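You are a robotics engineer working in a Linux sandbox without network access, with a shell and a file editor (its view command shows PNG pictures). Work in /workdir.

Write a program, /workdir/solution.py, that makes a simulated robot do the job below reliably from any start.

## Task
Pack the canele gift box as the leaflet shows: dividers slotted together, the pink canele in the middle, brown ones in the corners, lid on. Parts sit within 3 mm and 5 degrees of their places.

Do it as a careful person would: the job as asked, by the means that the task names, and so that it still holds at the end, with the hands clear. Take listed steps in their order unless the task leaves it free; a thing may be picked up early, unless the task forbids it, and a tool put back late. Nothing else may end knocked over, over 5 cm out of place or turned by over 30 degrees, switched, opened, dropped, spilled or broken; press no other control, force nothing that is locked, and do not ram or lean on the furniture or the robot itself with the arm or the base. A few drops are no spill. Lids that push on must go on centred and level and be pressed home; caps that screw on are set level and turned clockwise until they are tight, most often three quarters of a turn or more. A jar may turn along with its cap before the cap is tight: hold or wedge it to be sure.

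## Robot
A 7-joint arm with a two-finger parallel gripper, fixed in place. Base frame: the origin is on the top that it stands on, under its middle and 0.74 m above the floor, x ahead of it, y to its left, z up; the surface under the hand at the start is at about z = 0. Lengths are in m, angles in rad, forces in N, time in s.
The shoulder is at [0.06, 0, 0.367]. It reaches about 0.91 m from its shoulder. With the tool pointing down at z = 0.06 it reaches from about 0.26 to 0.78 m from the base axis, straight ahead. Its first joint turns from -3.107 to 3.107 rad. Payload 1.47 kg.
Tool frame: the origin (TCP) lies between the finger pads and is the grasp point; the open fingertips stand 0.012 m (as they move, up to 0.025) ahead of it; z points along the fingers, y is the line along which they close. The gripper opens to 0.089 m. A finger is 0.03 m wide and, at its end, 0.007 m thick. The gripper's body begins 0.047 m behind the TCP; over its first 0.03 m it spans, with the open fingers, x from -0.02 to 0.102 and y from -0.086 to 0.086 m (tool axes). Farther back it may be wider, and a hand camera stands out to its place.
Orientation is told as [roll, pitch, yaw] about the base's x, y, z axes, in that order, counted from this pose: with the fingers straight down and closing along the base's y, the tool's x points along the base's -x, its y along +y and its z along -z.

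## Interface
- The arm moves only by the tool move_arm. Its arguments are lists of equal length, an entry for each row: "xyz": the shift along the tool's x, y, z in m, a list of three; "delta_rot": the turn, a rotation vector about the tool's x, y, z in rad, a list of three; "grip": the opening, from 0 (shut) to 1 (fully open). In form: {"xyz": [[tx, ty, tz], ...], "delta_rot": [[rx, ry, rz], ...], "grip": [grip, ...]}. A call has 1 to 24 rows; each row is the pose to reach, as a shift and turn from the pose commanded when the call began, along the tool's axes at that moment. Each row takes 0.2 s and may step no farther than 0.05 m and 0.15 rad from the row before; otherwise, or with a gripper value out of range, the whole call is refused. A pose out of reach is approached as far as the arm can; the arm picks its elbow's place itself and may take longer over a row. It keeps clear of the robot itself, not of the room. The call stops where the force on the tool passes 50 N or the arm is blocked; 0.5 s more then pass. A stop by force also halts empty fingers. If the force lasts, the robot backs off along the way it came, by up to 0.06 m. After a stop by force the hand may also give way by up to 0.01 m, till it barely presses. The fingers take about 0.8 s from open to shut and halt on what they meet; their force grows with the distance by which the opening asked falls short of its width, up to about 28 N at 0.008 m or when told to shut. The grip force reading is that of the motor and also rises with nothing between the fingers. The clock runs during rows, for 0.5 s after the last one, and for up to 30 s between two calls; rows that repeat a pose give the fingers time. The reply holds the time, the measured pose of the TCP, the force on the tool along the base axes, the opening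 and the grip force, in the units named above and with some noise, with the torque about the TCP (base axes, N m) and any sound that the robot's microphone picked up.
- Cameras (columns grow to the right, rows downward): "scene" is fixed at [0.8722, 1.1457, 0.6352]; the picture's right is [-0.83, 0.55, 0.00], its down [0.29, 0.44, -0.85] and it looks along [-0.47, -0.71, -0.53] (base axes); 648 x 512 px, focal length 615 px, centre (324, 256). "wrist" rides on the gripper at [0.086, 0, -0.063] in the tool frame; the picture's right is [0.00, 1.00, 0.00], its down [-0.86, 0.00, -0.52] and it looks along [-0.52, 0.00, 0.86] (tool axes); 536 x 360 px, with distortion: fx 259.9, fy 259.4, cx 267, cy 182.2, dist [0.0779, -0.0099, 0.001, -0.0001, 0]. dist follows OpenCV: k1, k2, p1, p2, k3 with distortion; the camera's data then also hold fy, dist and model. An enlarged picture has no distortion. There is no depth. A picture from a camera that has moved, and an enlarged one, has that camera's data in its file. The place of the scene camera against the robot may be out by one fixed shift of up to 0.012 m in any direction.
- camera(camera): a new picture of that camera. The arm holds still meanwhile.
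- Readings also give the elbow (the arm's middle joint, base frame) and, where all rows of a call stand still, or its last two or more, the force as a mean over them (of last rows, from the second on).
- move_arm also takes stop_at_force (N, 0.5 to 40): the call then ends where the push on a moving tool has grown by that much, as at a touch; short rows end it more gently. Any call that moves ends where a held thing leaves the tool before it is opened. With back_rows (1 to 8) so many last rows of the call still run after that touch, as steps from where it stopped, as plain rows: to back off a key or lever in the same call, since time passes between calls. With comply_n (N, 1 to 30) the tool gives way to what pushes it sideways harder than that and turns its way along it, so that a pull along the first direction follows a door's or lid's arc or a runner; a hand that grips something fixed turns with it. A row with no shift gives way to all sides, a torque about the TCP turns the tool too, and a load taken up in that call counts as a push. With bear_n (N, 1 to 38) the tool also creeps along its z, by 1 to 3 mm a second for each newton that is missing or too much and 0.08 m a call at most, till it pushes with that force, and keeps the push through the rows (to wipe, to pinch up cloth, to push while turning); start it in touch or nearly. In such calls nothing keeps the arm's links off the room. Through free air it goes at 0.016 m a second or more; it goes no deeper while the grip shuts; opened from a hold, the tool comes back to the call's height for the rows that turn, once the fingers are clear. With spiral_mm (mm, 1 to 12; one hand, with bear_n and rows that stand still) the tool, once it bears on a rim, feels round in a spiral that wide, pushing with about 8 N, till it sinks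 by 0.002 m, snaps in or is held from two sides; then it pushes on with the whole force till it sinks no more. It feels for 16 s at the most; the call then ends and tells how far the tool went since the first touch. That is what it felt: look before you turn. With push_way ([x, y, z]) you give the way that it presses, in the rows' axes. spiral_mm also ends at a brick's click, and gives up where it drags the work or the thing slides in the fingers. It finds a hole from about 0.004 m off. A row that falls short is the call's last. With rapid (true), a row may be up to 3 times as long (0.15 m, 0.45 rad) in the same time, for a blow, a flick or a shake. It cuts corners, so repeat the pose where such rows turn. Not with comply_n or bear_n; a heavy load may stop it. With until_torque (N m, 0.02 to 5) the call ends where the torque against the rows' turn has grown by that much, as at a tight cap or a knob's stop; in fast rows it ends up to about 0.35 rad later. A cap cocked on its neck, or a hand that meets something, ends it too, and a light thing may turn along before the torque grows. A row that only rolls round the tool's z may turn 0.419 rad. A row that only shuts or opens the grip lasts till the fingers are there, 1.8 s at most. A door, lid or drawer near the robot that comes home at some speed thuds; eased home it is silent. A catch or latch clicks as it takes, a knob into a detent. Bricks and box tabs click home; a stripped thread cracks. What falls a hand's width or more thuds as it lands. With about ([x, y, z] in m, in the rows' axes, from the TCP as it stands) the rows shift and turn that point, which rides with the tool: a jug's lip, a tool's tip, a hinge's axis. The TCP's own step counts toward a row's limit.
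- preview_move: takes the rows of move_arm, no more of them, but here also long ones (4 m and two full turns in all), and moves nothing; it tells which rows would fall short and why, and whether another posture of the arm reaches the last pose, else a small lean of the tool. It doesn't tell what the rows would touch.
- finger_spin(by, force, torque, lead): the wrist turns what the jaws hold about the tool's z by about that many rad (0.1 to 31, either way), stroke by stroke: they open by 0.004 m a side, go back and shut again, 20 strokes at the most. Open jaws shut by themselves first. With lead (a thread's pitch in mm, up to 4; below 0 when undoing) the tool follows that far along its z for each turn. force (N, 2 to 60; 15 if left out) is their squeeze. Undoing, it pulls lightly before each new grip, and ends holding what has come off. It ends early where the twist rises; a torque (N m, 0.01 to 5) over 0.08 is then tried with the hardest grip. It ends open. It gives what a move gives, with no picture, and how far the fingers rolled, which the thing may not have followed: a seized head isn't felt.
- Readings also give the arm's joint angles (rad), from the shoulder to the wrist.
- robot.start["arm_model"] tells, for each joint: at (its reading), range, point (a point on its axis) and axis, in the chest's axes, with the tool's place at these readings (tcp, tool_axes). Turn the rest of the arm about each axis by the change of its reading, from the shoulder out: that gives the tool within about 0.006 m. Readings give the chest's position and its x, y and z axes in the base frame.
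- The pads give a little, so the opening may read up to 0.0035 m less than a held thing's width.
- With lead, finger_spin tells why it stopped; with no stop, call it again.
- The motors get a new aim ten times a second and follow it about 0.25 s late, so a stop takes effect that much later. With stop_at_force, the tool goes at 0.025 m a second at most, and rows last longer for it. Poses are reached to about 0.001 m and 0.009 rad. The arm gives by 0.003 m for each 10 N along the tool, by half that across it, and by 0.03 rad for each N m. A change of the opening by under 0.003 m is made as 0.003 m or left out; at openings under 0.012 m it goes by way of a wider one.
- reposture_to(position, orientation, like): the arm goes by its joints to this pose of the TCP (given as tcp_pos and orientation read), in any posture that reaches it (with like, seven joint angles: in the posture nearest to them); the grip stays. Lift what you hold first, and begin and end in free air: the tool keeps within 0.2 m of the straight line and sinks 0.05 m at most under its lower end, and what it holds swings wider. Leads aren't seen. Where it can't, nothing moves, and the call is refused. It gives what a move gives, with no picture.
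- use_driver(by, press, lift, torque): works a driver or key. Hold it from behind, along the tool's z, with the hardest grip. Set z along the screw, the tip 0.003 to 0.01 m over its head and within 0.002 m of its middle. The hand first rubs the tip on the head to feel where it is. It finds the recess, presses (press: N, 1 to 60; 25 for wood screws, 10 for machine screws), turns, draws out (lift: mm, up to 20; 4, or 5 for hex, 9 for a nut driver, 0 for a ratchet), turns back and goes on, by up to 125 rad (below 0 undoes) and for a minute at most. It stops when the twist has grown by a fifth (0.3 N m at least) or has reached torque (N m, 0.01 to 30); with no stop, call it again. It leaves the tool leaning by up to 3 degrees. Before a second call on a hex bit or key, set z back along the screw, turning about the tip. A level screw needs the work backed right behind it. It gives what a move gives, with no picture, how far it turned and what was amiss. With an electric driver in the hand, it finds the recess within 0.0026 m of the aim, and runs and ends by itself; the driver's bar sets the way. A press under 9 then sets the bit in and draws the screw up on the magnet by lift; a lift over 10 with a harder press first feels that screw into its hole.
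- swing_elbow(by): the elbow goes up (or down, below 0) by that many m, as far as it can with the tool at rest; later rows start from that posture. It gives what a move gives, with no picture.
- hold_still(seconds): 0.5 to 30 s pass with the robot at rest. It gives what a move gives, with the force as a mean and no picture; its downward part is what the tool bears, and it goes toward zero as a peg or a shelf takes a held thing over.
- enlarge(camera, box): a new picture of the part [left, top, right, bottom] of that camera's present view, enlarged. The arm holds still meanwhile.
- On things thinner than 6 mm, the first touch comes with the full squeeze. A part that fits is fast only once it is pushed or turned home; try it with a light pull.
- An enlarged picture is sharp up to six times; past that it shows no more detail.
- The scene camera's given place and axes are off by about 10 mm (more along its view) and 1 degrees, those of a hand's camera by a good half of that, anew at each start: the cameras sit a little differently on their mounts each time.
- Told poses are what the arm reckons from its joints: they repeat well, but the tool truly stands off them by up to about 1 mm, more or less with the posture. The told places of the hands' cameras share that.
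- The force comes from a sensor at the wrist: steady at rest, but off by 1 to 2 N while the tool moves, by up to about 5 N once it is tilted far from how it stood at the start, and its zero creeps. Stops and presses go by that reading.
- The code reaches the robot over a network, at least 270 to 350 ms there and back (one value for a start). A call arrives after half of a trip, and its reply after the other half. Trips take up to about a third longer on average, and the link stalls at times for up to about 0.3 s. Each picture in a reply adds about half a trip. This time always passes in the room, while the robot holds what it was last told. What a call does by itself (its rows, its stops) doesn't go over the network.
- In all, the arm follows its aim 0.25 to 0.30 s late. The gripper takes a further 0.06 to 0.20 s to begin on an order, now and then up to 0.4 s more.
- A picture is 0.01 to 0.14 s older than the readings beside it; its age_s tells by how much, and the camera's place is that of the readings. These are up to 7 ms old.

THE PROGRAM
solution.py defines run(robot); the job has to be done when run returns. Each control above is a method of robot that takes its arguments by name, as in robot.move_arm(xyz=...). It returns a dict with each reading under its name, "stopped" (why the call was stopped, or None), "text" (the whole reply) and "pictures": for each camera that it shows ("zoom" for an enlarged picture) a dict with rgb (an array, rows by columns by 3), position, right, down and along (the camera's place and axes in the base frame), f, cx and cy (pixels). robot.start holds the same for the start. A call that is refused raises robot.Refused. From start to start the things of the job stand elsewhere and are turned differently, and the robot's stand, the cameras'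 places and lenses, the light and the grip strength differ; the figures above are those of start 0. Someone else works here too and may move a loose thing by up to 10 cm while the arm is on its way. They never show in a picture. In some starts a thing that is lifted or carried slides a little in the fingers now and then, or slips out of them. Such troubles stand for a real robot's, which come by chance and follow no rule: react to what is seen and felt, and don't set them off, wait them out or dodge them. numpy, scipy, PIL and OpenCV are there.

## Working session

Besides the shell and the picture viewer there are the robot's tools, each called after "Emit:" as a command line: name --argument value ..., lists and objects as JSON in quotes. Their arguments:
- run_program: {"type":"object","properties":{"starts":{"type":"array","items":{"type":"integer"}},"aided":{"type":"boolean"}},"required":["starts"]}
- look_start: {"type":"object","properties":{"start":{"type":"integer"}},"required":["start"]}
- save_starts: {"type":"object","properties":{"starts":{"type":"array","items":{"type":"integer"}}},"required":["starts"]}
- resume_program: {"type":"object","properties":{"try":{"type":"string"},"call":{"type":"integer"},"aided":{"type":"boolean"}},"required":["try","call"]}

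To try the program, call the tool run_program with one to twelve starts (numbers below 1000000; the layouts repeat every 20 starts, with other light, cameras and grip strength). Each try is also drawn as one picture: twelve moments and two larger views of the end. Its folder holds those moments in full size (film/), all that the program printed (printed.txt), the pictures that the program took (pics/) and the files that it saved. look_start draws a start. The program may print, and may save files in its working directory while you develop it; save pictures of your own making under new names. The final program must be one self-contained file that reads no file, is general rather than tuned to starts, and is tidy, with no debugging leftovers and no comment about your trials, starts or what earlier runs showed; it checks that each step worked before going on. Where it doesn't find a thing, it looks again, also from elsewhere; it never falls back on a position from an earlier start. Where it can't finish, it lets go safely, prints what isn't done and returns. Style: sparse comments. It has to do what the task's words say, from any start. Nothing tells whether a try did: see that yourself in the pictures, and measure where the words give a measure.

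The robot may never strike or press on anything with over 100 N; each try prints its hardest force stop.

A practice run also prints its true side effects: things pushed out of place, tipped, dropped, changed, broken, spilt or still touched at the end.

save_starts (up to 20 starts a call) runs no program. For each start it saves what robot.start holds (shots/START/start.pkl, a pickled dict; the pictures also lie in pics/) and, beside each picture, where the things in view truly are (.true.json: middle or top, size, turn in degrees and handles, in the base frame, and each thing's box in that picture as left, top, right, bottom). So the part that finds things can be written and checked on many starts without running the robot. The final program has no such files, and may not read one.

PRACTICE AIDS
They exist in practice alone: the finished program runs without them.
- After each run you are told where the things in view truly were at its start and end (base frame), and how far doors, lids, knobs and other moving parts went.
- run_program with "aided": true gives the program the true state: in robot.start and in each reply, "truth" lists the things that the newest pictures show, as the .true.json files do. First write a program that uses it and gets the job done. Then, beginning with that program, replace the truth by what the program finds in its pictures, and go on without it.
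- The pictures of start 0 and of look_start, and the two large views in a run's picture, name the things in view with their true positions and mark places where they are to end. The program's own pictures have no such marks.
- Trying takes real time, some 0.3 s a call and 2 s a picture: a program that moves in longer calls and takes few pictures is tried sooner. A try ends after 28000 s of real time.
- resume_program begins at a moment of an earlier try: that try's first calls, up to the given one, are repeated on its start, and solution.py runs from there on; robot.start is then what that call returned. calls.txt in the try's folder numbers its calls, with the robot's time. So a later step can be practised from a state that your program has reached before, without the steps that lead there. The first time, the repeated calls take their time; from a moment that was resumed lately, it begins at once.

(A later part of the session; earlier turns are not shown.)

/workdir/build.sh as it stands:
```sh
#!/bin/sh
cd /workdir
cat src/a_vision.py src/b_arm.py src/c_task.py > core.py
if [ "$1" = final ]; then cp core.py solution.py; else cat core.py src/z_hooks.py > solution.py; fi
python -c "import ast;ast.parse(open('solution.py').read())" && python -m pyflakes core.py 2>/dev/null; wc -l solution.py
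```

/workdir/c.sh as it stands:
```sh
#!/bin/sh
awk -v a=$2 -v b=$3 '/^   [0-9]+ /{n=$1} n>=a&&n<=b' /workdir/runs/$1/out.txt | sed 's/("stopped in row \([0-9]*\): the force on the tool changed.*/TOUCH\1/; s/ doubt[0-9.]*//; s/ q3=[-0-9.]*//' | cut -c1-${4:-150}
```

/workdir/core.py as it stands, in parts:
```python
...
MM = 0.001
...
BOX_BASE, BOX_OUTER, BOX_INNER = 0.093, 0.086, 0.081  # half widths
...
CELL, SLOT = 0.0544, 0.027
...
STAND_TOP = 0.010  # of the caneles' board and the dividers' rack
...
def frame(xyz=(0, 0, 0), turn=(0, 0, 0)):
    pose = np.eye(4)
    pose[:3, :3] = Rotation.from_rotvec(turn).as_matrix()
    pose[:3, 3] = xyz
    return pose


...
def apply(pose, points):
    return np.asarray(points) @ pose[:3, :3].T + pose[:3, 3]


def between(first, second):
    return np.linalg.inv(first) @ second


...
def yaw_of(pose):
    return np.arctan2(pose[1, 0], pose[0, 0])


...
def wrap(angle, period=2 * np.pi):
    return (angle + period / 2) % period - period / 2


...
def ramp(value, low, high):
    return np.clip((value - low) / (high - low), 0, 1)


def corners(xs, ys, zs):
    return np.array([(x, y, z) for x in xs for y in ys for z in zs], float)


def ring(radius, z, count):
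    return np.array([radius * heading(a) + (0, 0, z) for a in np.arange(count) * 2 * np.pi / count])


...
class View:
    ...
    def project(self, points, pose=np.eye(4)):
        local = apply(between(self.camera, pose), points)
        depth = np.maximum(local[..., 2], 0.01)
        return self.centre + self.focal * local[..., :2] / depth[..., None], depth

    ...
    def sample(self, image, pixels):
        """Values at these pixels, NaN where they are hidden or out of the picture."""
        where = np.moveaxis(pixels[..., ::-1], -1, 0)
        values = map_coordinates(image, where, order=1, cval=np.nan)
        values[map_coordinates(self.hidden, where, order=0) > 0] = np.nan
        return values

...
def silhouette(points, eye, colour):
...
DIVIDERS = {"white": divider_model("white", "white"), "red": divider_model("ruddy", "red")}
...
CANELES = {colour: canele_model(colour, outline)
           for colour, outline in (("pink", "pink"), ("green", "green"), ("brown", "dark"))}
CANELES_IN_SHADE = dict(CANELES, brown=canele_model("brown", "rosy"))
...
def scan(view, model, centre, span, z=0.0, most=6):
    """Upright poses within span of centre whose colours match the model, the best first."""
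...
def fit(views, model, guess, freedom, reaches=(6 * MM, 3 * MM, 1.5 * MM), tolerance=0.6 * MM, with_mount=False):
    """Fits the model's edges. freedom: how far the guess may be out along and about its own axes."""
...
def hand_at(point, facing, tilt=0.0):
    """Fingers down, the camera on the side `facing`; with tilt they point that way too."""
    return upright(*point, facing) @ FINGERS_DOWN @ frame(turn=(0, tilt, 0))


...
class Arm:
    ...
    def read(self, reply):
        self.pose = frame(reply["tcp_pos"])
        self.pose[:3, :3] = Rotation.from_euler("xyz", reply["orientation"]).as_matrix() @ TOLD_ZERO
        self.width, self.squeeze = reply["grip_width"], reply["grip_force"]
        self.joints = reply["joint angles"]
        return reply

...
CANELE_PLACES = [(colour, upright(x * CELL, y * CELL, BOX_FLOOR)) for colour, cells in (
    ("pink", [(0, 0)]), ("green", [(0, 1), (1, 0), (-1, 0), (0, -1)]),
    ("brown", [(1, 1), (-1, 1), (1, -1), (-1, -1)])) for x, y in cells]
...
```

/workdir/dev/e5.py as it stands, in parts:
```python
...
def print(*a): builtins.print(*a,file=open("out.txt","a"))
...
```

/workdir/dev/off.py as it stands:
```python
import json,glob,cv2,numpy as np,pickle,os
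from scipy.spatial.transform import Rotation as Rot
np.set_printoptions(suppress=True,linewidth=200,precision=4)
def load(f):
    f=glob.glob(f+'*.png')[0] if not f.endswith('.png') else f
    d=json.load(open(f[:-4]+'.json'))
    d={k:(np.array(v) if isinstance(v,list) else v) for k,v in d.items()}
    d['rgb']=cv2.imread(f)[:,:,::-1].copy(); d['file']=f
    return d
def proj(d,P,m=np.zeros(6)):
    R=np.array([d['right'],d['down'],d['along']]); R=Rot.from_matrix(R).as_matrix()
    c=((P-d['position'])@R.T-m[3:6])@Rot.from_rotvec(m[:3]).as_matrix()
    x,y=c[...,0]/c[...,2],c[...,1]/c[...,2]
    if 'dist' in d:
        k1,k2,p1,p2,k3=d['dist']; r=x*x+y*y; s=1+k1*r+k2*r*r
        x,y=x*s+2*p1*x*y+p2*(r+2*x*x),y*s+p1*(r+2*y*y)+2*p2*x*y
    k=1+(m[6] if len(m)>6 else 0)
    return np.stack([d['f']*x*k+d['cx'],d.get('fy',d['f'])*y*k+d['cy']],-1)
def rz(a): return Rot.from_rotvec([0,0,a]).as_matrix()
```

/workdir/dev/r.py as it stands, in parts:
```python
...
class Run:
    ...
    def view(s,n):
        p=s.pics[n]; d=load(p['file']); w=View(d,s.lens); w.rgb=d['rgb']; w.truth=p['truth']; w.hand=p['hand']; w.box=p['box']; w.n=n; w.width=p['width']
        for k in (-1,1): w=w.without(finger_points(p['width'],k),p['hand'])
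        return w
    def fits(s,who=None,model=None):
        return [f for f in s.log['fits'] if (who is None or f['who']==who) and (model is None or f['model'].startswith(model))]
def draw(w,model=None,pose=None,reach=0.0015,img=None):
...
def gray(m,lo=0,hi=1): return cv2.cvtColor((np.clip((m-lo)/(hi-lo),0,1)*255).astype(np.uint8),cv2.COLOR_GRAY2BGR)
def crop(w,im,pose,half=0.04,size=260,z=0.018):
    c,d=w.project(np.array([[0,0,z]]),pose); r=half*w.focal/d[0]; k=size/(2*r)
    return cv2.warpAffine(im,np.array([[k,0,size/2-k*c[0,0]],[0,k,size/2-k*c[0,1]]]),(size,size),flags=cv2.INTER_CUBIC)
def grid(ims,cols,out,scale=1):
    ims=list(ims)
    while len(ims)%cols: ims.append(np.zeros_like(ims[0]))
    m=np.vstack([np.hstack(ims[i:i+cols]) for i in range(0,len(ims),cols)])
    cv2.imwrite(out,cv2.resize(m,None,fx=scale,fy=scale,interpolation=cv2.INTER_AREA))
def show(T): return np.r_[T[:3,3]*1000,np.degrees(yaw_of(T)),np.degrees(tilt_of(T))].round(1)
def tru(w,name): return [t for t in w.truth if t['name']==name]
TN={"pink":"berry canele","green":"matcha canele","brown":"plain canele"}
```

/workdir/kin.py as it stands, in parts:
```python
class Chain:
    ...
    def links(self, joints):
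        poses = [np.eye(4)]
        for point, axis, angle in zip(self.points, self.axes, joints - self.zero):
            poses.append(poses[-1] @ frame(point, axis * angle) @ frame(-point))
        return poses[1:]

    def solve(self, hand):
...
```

```bash
cd /workdir && cat runs/024_start59/out.txt
```

```text
0.06 0 0 last ok r 0.14 [ 0.3   0.04 -0.    3.33 -0.   -0.22  0.  ] W r 0.064 z 0.307 neck 0.152 14: the arm would meet the robot's body; shor
0.06 0 -0.15 last ok r 0.16 [ 0.3   0.    0.    3.17  0.    0.12 -0.  ] W r 0.122 z 0.315 neck 0.207 12: joint 4 at its end (1 is at the shoulder)
0.06 0 -0.3 last ok r 0.12 [ 0.3  -0.03  0.    3.17  0.    0.29 -0.  ] W r 0.120 z 0.318 neck 0.206 16: joint 4 at its end (1 is at the shoulder)
0.06 1.5 0 last ok r 0.17 [ 0.3   0.05  0.    3.24 -0.   -0.15 -1.5 ] W r 0.094 z 0.307 neck 0.180 11: the arm would meet the robot's body; shor
0.06 -1.5 0 last ok r 0.19 [ 0.3   0.07 -0.    3.18 -0.   -0.11  1.5 ] W r 0.114 z 0.307 neck 0.199 9: the arm would meet the robot's body; short
0.06 2.6 0 last ok r 0.16 [ 0.3   0.04 -0.    3.27 -0.   -0.17 -2.6 ] W r 0.084 z 0.307 neck 0.171 12: the arm would meet the robot's body; shor
0.06 2.6 0.2 last ok r 0.16 [ 0.39  0.02 -0.    3.12  0.61  0.21 -3.12] W r 0.138 z 0.317 neck 0.214 12: the arm would meet the robot's body; shor
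0.14 0 0 last ok r 0.19 [ 0.3  -0.66 -0.    3.22  0.    0.58  0.  ] W r 0.114 z 0.387 neck 0.191 9: the arm would meet the robot's body; short
0.14 0 -0.15 last ok r 0.14 [ 0.3  -0.83  0.    3.26  0.    0.87  0.  ] W r 0.102 z 0.395 neck 0.178 14: the arm would meet the robot's body; shor
0.14 0 -0.3 last ok r 0.12 [ 0.3  -0.69  0.    3.19  0.    0.94  0.  ] W r 0.120 z 0.398 neck 0.193 every row is in reach
0.14 1.5 0 last ok r 0.19 [ 0.3  -0.66 -0.    3.22  0.    0.58 -1.5 ] W r 0.114 z 0.387 neck 0.191 9: the arm would meet the robot's body; short
0.14 -1.5 0 last ok r 0.21 [ 0.3  -0.53 -0.    3.15  0.    0.52  1.5 ] W r 0.134 z 0.387 neck 0.211 7: the arm would meet the robot's body; short
0.14 2.6 0 last ok r 0.19 [ 0.3  -0.66 -0.    3.22  0.    0.58 -2.6 ] W r 0.114 z 0.387 neck 0.191 9: the arm would meet the robot's body; short
0.14 2.6 0.2 last ok r 0.13 [ 0.18 -0.86 -0.    3.27  0.1   0.92 -2.79] W r 0.099 z 0.396 neck 0.175 15: the arm would meet the robot's body; shor
```

```bash
cd /workdir && ./build.sh; cat > dev/e4.py <<'E'
from r import *
np.set_printoptions(suppress=True,linewidth=200,precision=1)
ims=[]
for name,n in (('020_start31',279),('020_start32',242),('020_start36',331)):
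    R=Run(name); f=[f for f in R.fits('canele_in_cell') if f['n'][0]<=n][-1]; w=R.view(f['n'][0]); print(name,f['n'],f['match'])
    P=f['pose']
    ims+=[crop(w,x,P,0.036,300) for x in (draw(w),draw(w,CANELES_IN_SHADE['brown'],P),gray(w.maps['rosy']),gray(w.maps['dark']),gray(w.maps['light'],-6,1),gray(w.maps['wood'],-1.6,.6))]
R=Run('020_start36')
for n in (350,450):
    f=max([f for f in R.fits('locate_canele') if n-12<f['n'][-1]<=n][-17:],key=lambda f:f['match']); print(f['n'],f['match'],show(f['pose']))
    for k in f['n']:
        w=R.view(k); ims+=[crop(w,x,f['pose'],0.036,300) for x in (draw(w,CANELES['brown'],f['pose']),gray(w.maps['dark']))]
grid(ims,6,'/workdir/m1.png')
E
python dev/e4.py;  ./c.sh 020_start36 340 350 150 | grep -v "^   [0-9]" | head -5
```

```text
1335 solution.py
020_start31 [278] 0.5
020_start32 [241] 0.4583333333333333
020_start36 [330] 0.5
[344, 347, 350] 0.25 [325.2 132.1  18.6  -0.4 169.4]
[444, 447, 450] 0.22321428571428573 [ 240.3 -130.4   15.6    0.2   97.2]
     fit#347 locate_canele can-brown [324.9 131.4 4.5 y0.0 t0.0] d[ 1.6 -2.  -5.5] m0.39 n24 err [ -3.1 -74.6  -6. ] tyaw 107.0 ttilt 0
     fit#347 locate_canele can-brown [324.7 131.5 4.6 y0.0 t0.2] d[-0.1  0.1  0.1] m0.37 n23 err [ -3.2 -74.6  -5.9] tyaw 107.0 ttilt 0
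     fit#347 locate_canele can-brown [324.5 131.4 0.0 y0.0 t0.0] d[-0.3  0.   0. ] m0.39 n24 err [ -3.5 -74.6 -10.5] tyaw 107.0 ttilt 0
     fit#350 locate_canele can-brown [324.9 132.7 4.5 y-0.0 t2.4] d[ 0. -6.  1.] m0.23 n23 err [ -3.1 -74.1  -6. ] tyaw 107.0 ttilt 0
     fit#350 locate_canele can-brown [323.6 132.3 4.7 y0.1 t2.9] d[ 3.8 -4.2  1.1] m0.23 n23 err [ -3.6 -74.2  -5.8] tyaw 107.0 ttilt 0
```

View /workdir/m1.png

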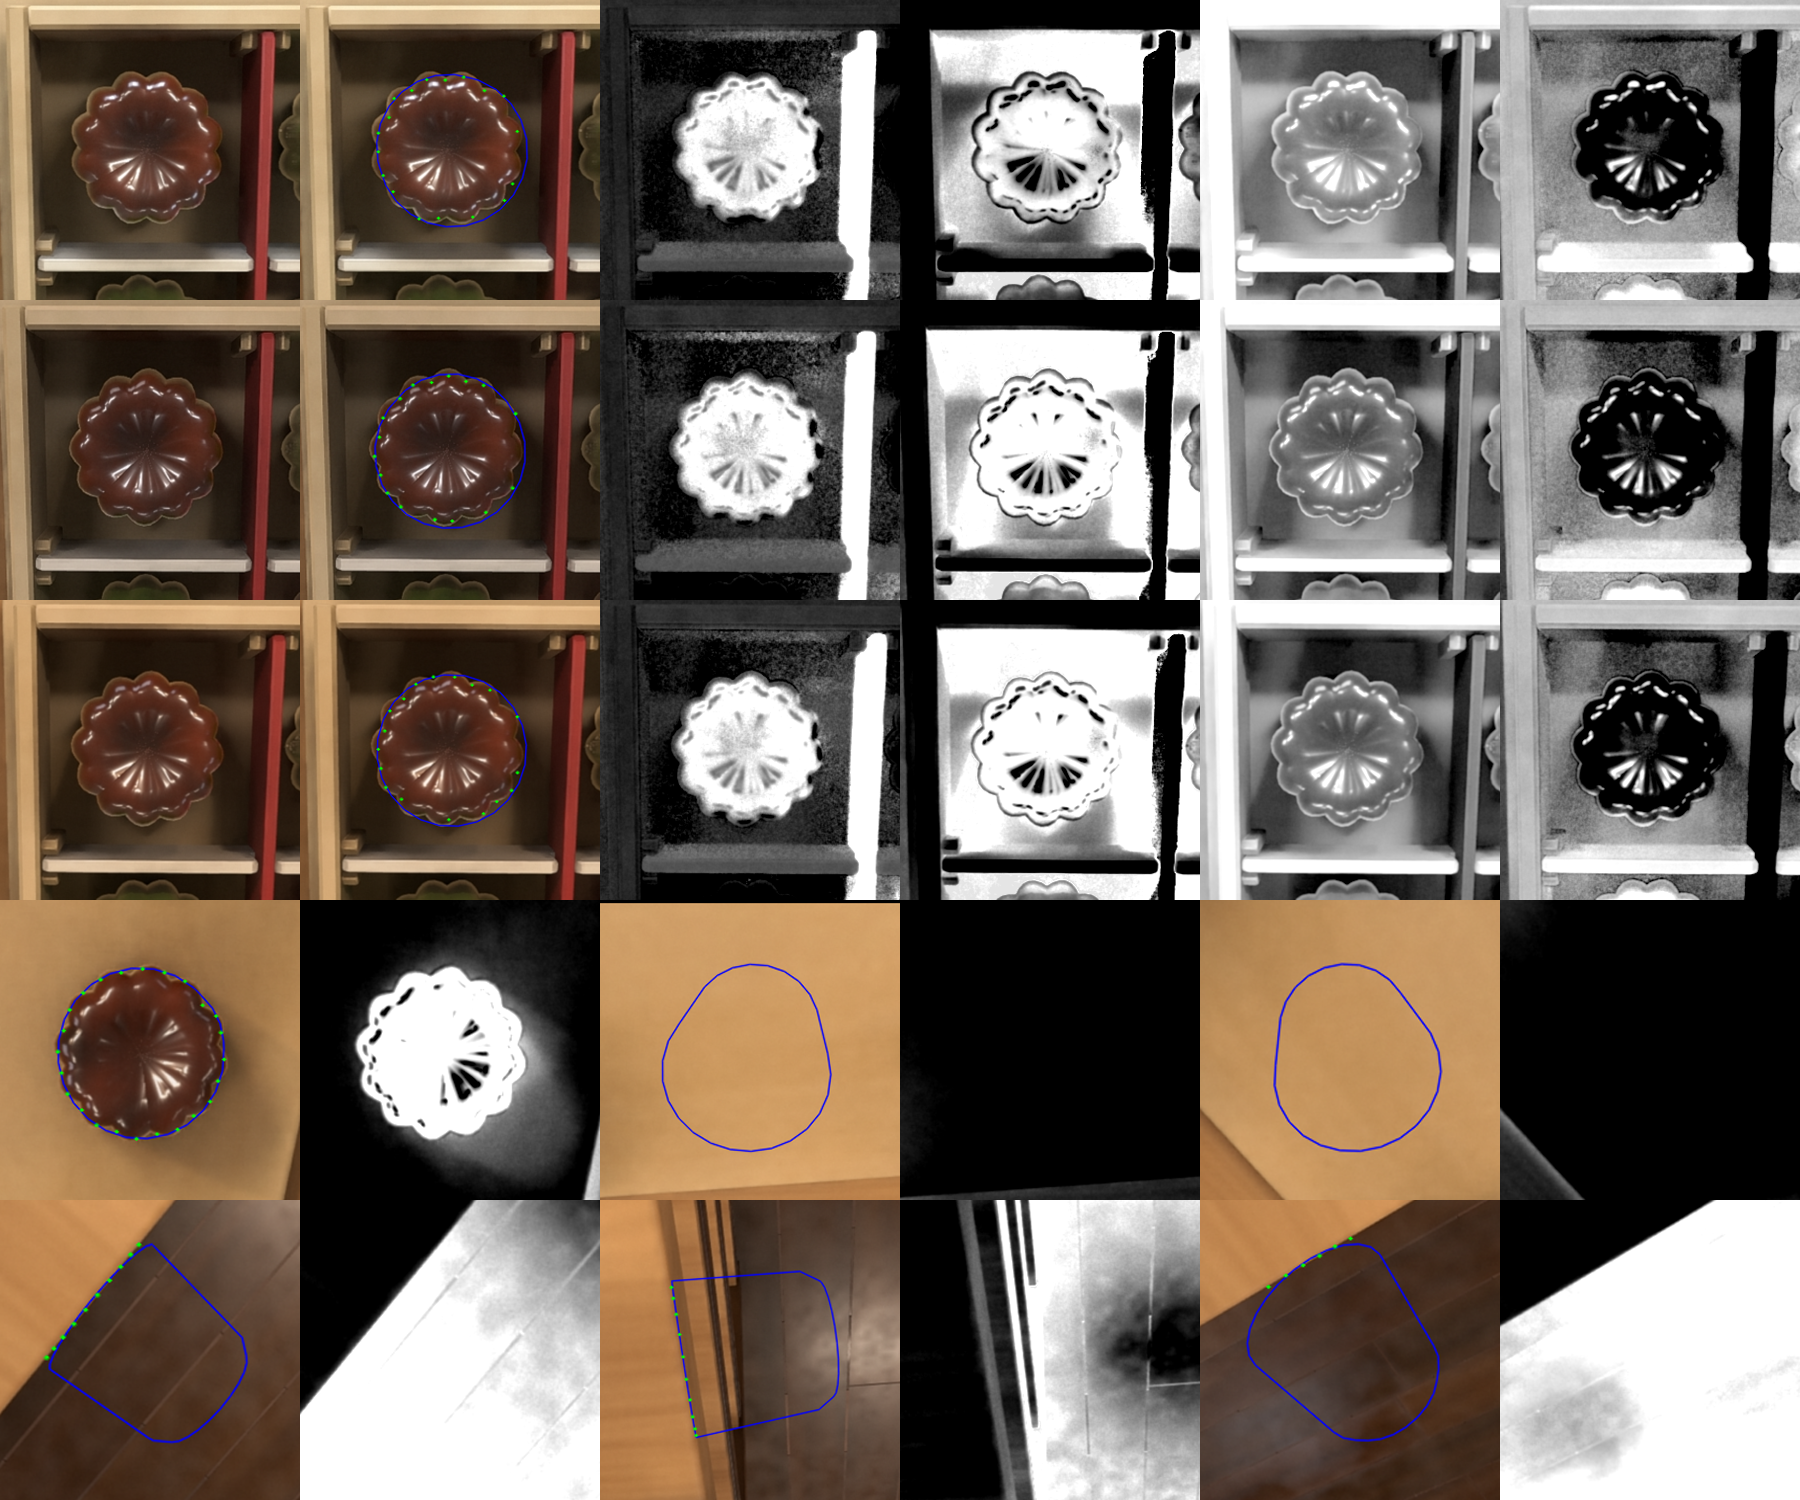

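```bash
cd /workdir && cat > dev/e5.py <<'E'
from r import *
import multiprocessing as mp
np.set_printoptions(suppress=True,linewidth=200,precision=2)
def small(prof,outline):
    pts=np.vstack([ring(r,z,24) for r,z in prof])
    return CANELES['brown']._replace(edges=lambda eye: silhouette(pts,eye,outline))
def job(name):
    R=Run(name); fits=R.log['fits']; out=[]; seen=set()
    for i,f in enumerate(fits):
        if f['who']!='canele_in_cell' or f['n'][0] in seen: continue
        seen.add(f['n'][0]); col=f['model'][4:]
        w=R.view(f['n'][0]); box=[x for x in fits[:i] if x['model']=='box'][-1]['pose']
        tb=tru(w,'paulownia box') or [tt for p in R.pics.values() if p['n']<=f['n'][0]+1 for tt in p['truth'] if tt['name']=='paulownia box'][-1:]
        t=min(tru(w,TN[col]),key=lambda t:np.linalg.norm(t['centre']-f['pose'][:3,3]))
        if t['tilt']>2: continue
        want=(np.array(t['centre'])-tb[0]['centre'])[:2]
        cell=f['guess']; row=[]
        outline={'brown':'rosy'}.get(col,col)
        for m in (CANELES_IN_SHADE[col],small(((0.0177,0.004),(0.016,0.032)),outline),small(((0.0172,0.008),(0.0156,0.032)),outline)):
            g=fit([w],m,cell,(0.005,0.005,0,0,0,0),tolerance=MM)
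            row+=[*((g.pose[:2,3]-box[:2,3]-want)*1000),g.match]
        c=cell[:3,3]+(0,0,0.022)
        st=np.arange(-0.0215,0.0216,0.0005); D=corners(st,st,[0]); D=D[np.hypot(D[:,0],D[:,1])<0.0215]
        for k in range(12):
            v=np.nan_to_num(w.sample(w.maps[outline],w.project(c+D)[0]))
            if col=='brown': v=v*(1-np.nan_to_num(w.sample(w.maps['red'],w.project(c+D)[0]))*(np.hypot(D[:,0],D[:,1])>0.018))
            v=np.maximum(ramp(v,0.35,0.55),np.hypot(D[:,0],D[:,1])<0.0145)
            c=c+v@D/v.sum()*1.5
        row+=[*((c[:2]-box[:2,3]-want)*1000),np.sqrt(v.sum()*0.25/np.pi)]
        out.append((col,row,(want-(cell[:2,3]-box[:2,3]))*1000,name,f['n'][0]))
    return out
if __name__=='__main__':
    with mp.Pool(2) as P: A=sum(P.map(job,['020_start%d'%k for k in (31,38,59,34,36,32,37,48,42)]+['019_start%d'%k for k in (38,59,43)]),[])
    for col in ('pink','green','brown'):
        M=np.array([a[1] for a in A if a[0]==col]); T=np.array([a[2] for a in A if a[0]==col]); print(col,len(M),'true off mean',T.mean(0),'sd',T.std(0),'max',np.linalg.norm(T,axis=1).max().round(1))
        for k in range(4):
            e=np.linalg.norm(M[:,3*k:3*k+2],axis=1); print('  ',k,'mean',M[:,3*k:3*k+2].mean(0),'rms %.2f max %.1f'%(np.sqrt((e**2).mean()),e.max()),'q',np.percentile(M[:,3*k+2],[0,10,50,100]))
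E
python dev/e5.py
```

```text
pink 12 true off mean [ 0.08 -0.08] sd [0.49 0.28] max 1.0
   0 mean [-0.02 -0.16] rms 0.54 max 0.8 q [0.92 1.   1.   1.  ]
   1 mean [ 0.15 -0.04] rms 0.70 max 1.0 q [0.62 0.63 0.75 0.83]
   2 mean [-0.04 -0.1 ] rms 1.07 max 1.7 q [0.42 0.5  0.52 0.62]
   3 mean [-0.27 -0.17] rms 0.73 max 1.4 q [17.23 17.25 17.38 17.55]
green 50 true off mean [0.3  0.01] sd [0.75 1.33] max 8.6
   0 mean [-0.2  -0.12] rms 0.88 max 2.1 q [0.79 0.88 0.96 1.  ]
   1 mean [-0.18 -0.05] rms 0.96 max 2.7 q [0.58 0.67 0.71 0.92]
   2 mean [0.01 0.  ] rms 1.11 max 2.3 q [0.42 0.46 0.54 0.75]
   3 mean [-0.23 -0.09] rms 0.97 max 2.3 q [17.24 17.39 17.61 17.89]
brown 52 true off mean [0.59 0.09] sd [0.77 0.62] max 2.6
   0 mean [-0.8  -0.24] rms 1.53 max 3.1 q [0.46 0.58 0.75 0.96]
   1 mean [-0.68 -0.18] rms 1.29 max 2.8 q [0.67 0.75 0.85 0.96]
   2 mean [-0.66 -0.19] rms 1.20 max 2.6 q [0.67 0.75 0.83 0.96]
   3 mean [-0.66 -0.25] rms 1.27 max 2.6 q [16.5  16.56 16.7  16.95]
```

```bash
cd /workdir && cat > dev/e6.py <<'E'
from r import *
import multiprocessing as mp
from e5 import small
np.set_printoptions(suppress=True,linewidth=200,precision=1)
def job(name):
    R=Run(name); fits=R.log['fits']; out=[]; seen=set()
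    for i,f in enumerate(fits):
        if f['who']!='canele_in_cell' or f['n'][0] in seen: continue
        seen.add(f['n'][0]); col=f['model'][4:]
        w=R.view(f['n'][0]); bf=[x for x in fits[:i] if x['model']=='box'][-1]; box=bf['pose']
        tb=[tt for p in R.pics.values() if p['n']<=f['n'][0]+1 for tt in p['truth'] if tt['name']=='paulownia box'][-1]
        t=min(tru(w,TN[col]),key=lambda t:np.linalg.norm(t['centre']-f['pose'][:3,3]))
        m=small(((0.0175,0.008),(0.0157,0.032)),'rosy') if col=='brown' else CANELES[col]
        g=fit([w],m,f['guess'],(0.005,0.005,0,0,0,0),tolerance=MM)
        cell=np.round(between(box,g.pose)[:2,3]/CELL).astype(int)
        out.append((name[-2:],col,tuple(cell),(g.pose[:2,3]-t['centre'][:2])*1000,(box[:2,3]-tb['centre'][:2])*1000,bf['match'],np.degrees(wrap(yaw_of(w.hand)-yaw_of(box)))))
    return out
if __name__=='__main__':
    with mp.Pool(2) as P: A=sum(P.map(job,['020_start%d'%k for k in (31,38,59,34,36,32,37,48,42)]+['019_start%d'%k for k in (43,)]),[])
    for c in sorted(set(a[2] for a in A)):
        B=[a for a in A if a[2]==c]; print(c,len(B),'can',np.mean([a[3] for a in B],0),np.std([a[3] for a in B],0),'box',np.mean([a[4] for a in B],0),np.std([a[4] for a in B],0),'match %.2f'%np.min([a[5] for a in B]))
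    for a in A:
        if np.linalg.norm(a[3]-a[4])>1.7: print(a)
E
python dev/e6.py; grep -E "track_box" runs/020_start42/out.txt | awk '{print $1,$(NF-9),$(NF-8),$(NF-7),$(NF-6),$(NF-5)}' | tr '\n' ';' | cut -c1-1500
```

```text
(np.int64(-1), np.int64(-1)) 10 can [-0.1  0.3] [0.6 0.6] box [1.1 0.3] [0.8 0.6] match 0.73
(np.int64(-1), np.int64(0)) 10 can [0.2 0.3] [0.4 0.5] box [1.2 0.1] [0.8 0.6] match 0.80
(np.int64(-1), np.int64(1)) 12 can [-0.1 -0.2] [0.3 0.7] box [1.1 0.2] [0.9 0.6] match 0.85
(np.int64(0), np.int64(-1)) 10 can [0.2 0.1] [0.4 0.5] box [0.3 0.3] [0.5 0.5] match 0.93
(np.int64(0), np.int64(0)) 10 can [0.1 0.1] [0.5 0.7] box [0.2 0.2] [0.5 0.6] match 1.00
(np.int64(0), np.int64(1)) 11 can [ 0.3 -0. ] [0.4 0.5] box [0.3 0.2] [0.4 0.5] match 0.91
(np.int64(1), np.int64(-1)) 12 can [0.  0.1] [0.5 1. ] box [0.3 0.1] [0.5 0.6] match 0.95
(np.int64(1), np.int64(0)) 10 can [ 0.4 -0.1] [0.5 0.7] box [0.3 0.2] [0.4 0.6] match 1.00
(np.int64(1), np.int64(1)) 14 can [-0.3 -0.1] [0.6 0.6] box [0.2 0.4] [0.5 0.6] match 0.97
('34', 'green', (np.int64(-1), np.int64(0)), array([0.2, 0.3]), array([2.2, 0.5]), np.float64(1.0), np.float64(29.919502060112368))
('34', 'brown', (np.int64(-1), np.int64(-1)), array([0.1, 0.6]), array([2. , 0.2]), np.float64(1.0), np.float64(-29.739656831079902))
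('37', 'brown', (np.int64(-1), np.int64(1)), array([0. , 0.3]), array([2.1, 0.9]), np.float64(1.0), np.float64(30.131782298383463))
('37', 'brown', (np.int64(-1), np.int64(1)), array([-0.2, -0.1]), array([2.1, 0.7]), np.float64(1.0), np.float64(-29.738608460563224))
('48', 'green', (np.int64(-1), np.int64(0)), array([0.7, 0.8]), array([2.5, 0.5]), np.float64(1.0), np.float64(-29.72218906455713))
('48', 'brown', (np.int64(-1), np.int64(1)), array([-0.3, -0.2]), array([2.4, 0.3]), np.float64(1.0), np.float64(-30.219165286487456))
('48', 'brown', (np.int64(-1), np.int64(-1)), array([ 0.3, -0.2]), array([2.1, 0.5]), np.float64(1.0), np.float64(-29.958206521044115))
('42', 'brown', (np.int64(-1), np.int64(1)), array([-0.2, -1. ]), array([ 2.3, -0.7]), np.float64(1.0), np.float64(-30.4087038066205))
('42', 'brown', (np.int64(-1), np.int64(1)), array([ 0. , -1.6]), array([ 1.4, -0.6]), np.float64(0.9333333333333333), np.float64(-0.5897351892573384))
('42', 'brown', (np.int64(-1), np.int64(-1)), array([-0.4, -0.6]), array([ 1.8, -1.2]), np.float64(1.0), np.float64(-0.09410345390396538))
('43', 'brown', (np.int64(-1), np.int64(-1)), array([-0.2,  0.2]), array([1.6, 0.4]), np.float64(0.9259259259259259), np.float64(29.86634165281229))
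fit#26 doubt0.08 err [-1.2 -1.4 0.;fit#34 doubt0.08 err [-0.5 -1.2 -0.;fit#44 doubt0.09 err [-0.4 -1.1 0.;fit#52 doubt0.07 err [-0.8 -1.1 0.;fit#62 doubt0.08 err [-0.7 -1. 0.;fit#70 doubt0.07 err [-0.7 -0.4 -0.;fit#80 doubt0.08 err [-0.5 -0.5 0.;fit#88 doubt0.08 err [-0.3 -0.7 0.;fit#103 doubt0.09 err [-0.7 -0.7 0.;fit#113 doubt0.19 err [-0.1 -0.8 0.;fit#128 doubt0.09 err [-0.4 -0.8 -0.;fit#138 doubt0.15 err [-0.1 -0.8 0.;fit#153 doubt0.13 err [-0.6 -0.9 0.;fit#163 doubt0.10 err [-0.1 -1.2 -0.;fit#178 doubt0.09 err [-0.5 -0.8 -0.;fit#188 err [ 1.6 -0.8 0.;fit#203 doubt0.09 err [-0. -0.4 -0.;fit#213 doubt0.15 err [-0.2 -0.4 0.;fit#229 doubt0.11 err [-0.2 -0.9 0.;fit#239 doubt0.09 err [-0. -0.9 -0.;fit#254 doubt0.09 err [-0.3 -1. 0.;fit#264 err [ 2.3 -0.7 -0.;fit#277 err [ 1.4 -0.6 -0.;fit#293 doubt0.07 err [-0.5 -0.9 0.;fit#297 doubt0.09 err [-0.5 -1.2 -0.;fit#312 doubt0.10 err [-0.5 -0.8 -0.;fit#322 doubt0.09 err [-0.5 -1.1 -0.;fit#337 doubt0.09 err [-0.6 -1.1 0.;fit#347 err [ 1.8 -1.2 0.;fit#350 doubt0.07 err [-0.4 -0.7 0.;
```

```bash
cd /workdir && cat > dev/e7.py <<'E'
from r import *
import multiprocessing as mp
from e5 import small
np.set_printoptions(suppress=True,linewidth=200,precision=2)
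def job(name):
    R=Run(name); fits=R.log['fits']; out=[]
    ns=[n for n,p in R.pics.items() if 'inspect' in p['who']]
    for n in ns[4:]:
        w=R.view(n); box=[x for x in fits if x['model']=='box' and x['n']==[n]][-1]['pose']
        tb=tru(w,'paulownia box')[0]
        for col,place in CANELE_PLACES:
            cell=box@place
            T=[t for t in tru(w,TN[col]) if np.linalg.norm(t['centre'][:2]-cell[:2,3])<0.02]
            ms=[CANELES[col]] if col!='brown' else [CANELES_IN_SHADE[col],small(((0.0177,0.004),(0.016,0.032)),'rosy'),small(((0.0172,0.008),(0.0156,0.032)),'rosy'),small(((0.0172,0.008),(0.0156,0.032)),'brown')]
            for k,m in enumerate(ms):
                g=fit([w],m,cell,(0.005,0.005,0,0,0,0),tolerance=MM)
                e=(g.pose[:2,3]-box[:2,3]-T[0]['centre'][:2]+tb['centre'][:2])*1000 if T else [0,0]
                out.append((col+str(k),'none' if not T else 'up' if T[0]['tilt']<2 else 'tilt',*e,g.match))
    return out
if __name__=='__main__':
    with mp.Pool(2) as P: A=sum(P.map(job,['020_start%d'%k for k in (31,38,59,34,35,36,32,37,48,42)]+['019_start%d'%k for k in (38,59,43)]),[])
    for key in sorted(set(a[:2] for a in A)):
        M=np.array([a[2:] for a in A if a[:2]==key]); e=np.linalg.norm(M[:,:2],axis=1)
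        print(key,len(M),'mean',M[:,:2].mean(0),'rms %.2f max %.1f'%(np.sqrt((e**2).mean()),e.max()),'match',np.percentile(M[:,2],[0,10,50,100]))
E
python dev/e7.py
```

```text
('brown0', 'none') 74 mean [0. 0.] rms 0.00 max 0.0 match [0.   0.   0.   0.06]
('brown0', 'up') 70 mean [-0.09 -0.22] rms 0.90 max 3.7 match [0.44 0.5  0.61 0.78]
('brown1', 'none') 74 mean [0. 0.] rms 0.00 max 0.0 match [0.   0.   0.   0.03]
('brown1', 'up') 70 mean [-0.05 -0.02] rms 1.77 max 3.2 match [0.42 0.5  0.61 0.81]
('brown2', 'none') 74 mean [0. 0.] rms 0.00 max 0.0 match [0.   0.   0.   0.03]
('brown2', 'up') 70 mean [0.21 0.  ] rms 2.22 max 4.9 match [0.53 0.56 0.68 0.91]
('brown3', 'none') 74 mean [0. 0.] rms 0.00 max 0.0 match [0.   0.   0.   0.15]
('brown3', 'up') 70 mean [0.32 0.02] rms 2.31 max 4.1 match [0.47 0.56 0.68 0.82]
('green0', 'none') 37 mean [0. 0.] rms 0.00 max 0.0 match [0. 0. 0. 0.]
('green0', 'up') 107 mean [ 0.59 -0.33] rms 2.33 max 4.1 match [0.39 0.56 0.67 0.86]
('pink0', 'none') 3 mean [0. 0.] rms 0.00 max 0.0 match [0. 0. 0. 0.]
('pink0', 'tilt') 4 mean [2.03 0.28] rms 2.13 max 3.0 match [0.33 0.35 0.38 0.42]
('pink0', 'up') 29 mean [0.14 0.03] rms 0.55 max 0.9 match [0.96 0.96 1.   1.  ]
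```

```bash
cd /workdir && cat > dev/e8.py <<'E'
from r import *
import multiprocessing as mp
np.set_printoptions(suppress=True,linewidth=200,precision=2)
def score(w,model,pose):
    return sum(wt*np.nan_to_num(w.sample(w.maps[c],w.project(p,pose)[0])).mean() for c,p,wt in model.probes)
def top(colour,y=0.0013):
    e=[(np.array([-0.078,s*y,0.0255]),np.array([0.078,s*y,0.0255]),np.array([0,0,0.0255]),colour) for s in(-1,1)]
    return DIVIDERS['white']._replace(edges=lambda eye:e)
def job(name):
    R=Run(name); out=[]; fits=R.log['fits']
    for n,p in R.pics.items():
        if 'overview' in p['who'] and 'fetch_canele' in p['who'] and n%2:
            w=R.view(n); spot=apply(w.camera,(0,0,.34))
            for col,m in CANELES.items():
                for pose in scan(w,m._replace(least=0.5),spot,0.25,STAND_TOP):
                    if abs(between(p['box'],pose)[:2,3]).max()<BOX_OUTER: continue
                    T=tru(w,TN[col]); ok=any(np.linalg.norm(t['centre'][:2]-pose[:2,3])<0.02 for t in T)
                    out.append((col,ok,score(w,m,pose),fit([w],m,pose,(0.005,0.005,0,0,0,0),(0.005,0.003),1.5*MM).match))
    for f in fits:
        if f['model']=='div-white' and f['who'] in('fetch_divider','divider_in_hand','divider_sits'):
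            w=R.view(f['n'][0]); mid=apply(f['pose'],(0,0,.013)); t=min(tru(w,'box divider'),key=lambda t:np.linalg.norm(t['centre']-mid))
            if np.linalg.norm(t['centre']-mid)>0.012: continue
            fr,re,tol={'fetch_divider':((0,.005,0,0,0,.05),(.005,.003,.0015),.0006),'divider_in_hand':((0,.0005,0,0,0,.008),(MM,MM),.0006),'divider_sits':((.001,.003,0,0,0,.02),(.003,.0015),MM)}[f['who']]
            for k,m in (('sil',DIVIDERS['white']),('toplight',top('light')),('topwhite',top('white'))):
                g=fit([w],m,f['guess'],fr,re,tol); out.append((f['who'],k,abs(between(g.pose,frame(t['centre']))[1,3])*1000,g.match))
    return out
if __name__=='__main__':
    with mp.Pool(2) as P: A=sum(P.map(job,['020_start%d'%k for k in (31,38,59,34,35,36,32,37,48,42,44,46)]+['019_start%d'%k for k in (43,)]),[])
    for key in sorted(set(a[:2] for a in A),key=str):
        M=np.array([a[2:] for a in A if a[:2]==key]); print(key,len(M),np.percentile(M[:,0],[0,5,50,95,100]),np.percentile(M[:,1],[0,5,50,95,100]))
    exec(open('/workdir/kin.py').read()); ch=Chain(pickle.load(open('/workdir/shots/16/start.pkl','rb')))
    for z in (0.0697,0.062,0.057,0.046): print(z,ch.solve(hand_at((0.4113,0.6299,z),0)))
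    h=hand_at((0.3,0.13,0.1),0); a=ch.solve(h)
    for b in ([0.89,-0.1,-0.43,2.95,-0.14,0.29,0.81],[0.24,-0.27,0.42,3.11,-1.22,0.16,2.08]):
        b=np.array(b); T=ch.links(b)[-1]@ch.tool; a=ch.solve(T); print([((ch.links(a+t*(b-a))[-1]@ch.tool)[:3,3]-T[:3,3])*1000 for t in (.5,)])
E
python dev/e8.py
```

```text
('brown', False) 40 [0.49 0.5  0.6  0.74 0.77] [0.   0.   0.13 0.31 0.41]
('brown', True) 210 [0.51 0.79 0.92 0.96 0.97] [0.56 0.72 0.89 0.97 1.  ]
('divider_in_hand', 'sil') 28 [0.01 0.08 0.25 0.62 0.79] [0.67 0.9  1.   1.   1.  ]
('divider_in_hand', 'toplight') 28 [0.   0.01 0.23 0.55 0.86] [0.4  0.5  0.95 1.   1.  ]
('divider_in_hand', 'topwhite') 28 [0.02 0.06 0.25 0.69 1.39] [0.5  0.5  0.96 1.   1.  ]
('divider_sits', 'sil') 24 [0.02 0.06 0.32 1.23 1.56] [0.54 0.6  0.9  1.   1.  ]
('divider_sits', 'toplight') 24 [0.   0.03 0.36 1.04 1.14] [0.5  0.51 0.95 1.   1.  ]
('divider_sits', 'topwhite') 24 [0.01 0.02 0.29 1.01 1.2 ] [0.45 0.48 0.85 1.   1.  ]
('fetch_divider', 'sil') 39 [0.   0.03 0.19 0.99 1.43] [0.42 0.46 0.87 0.94 1.  ]
('fetch_divider', 'toplight') 39 [0.01 0.02 0.19 1.09 1.61] [0.82 0.88 0.97 1.   1.  ]
('fetch_divider', 'topwhite') 39 [0.   0.02 0.17 1.03 1.69] [0.95 0.95 1.   1.   1.  ]
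('green', True) 119 [0.81 0.96 0.99 0.99 0.99] [0.5  0.86 1.   1.   1.  ]
('pink', True) 3 [0.98 0.98 0.99 0.99 0.99] [0.92 0.92 0.92 0.99 1.  ]
0.0697 [ 1.06  1.39 -0.    0.55 -0.    1.2   1.06]
0.062 [ 1.06  1.42  0.    0.52 -0.    1.2   1.06]
0.057 [ 1.06  1.44  0.    0.49 -0.    1.21  1.06]
0.046 None
[array([0.5 , 0.2 , 0.58])]
[array([0.07, 1.23, 1.11])]
```

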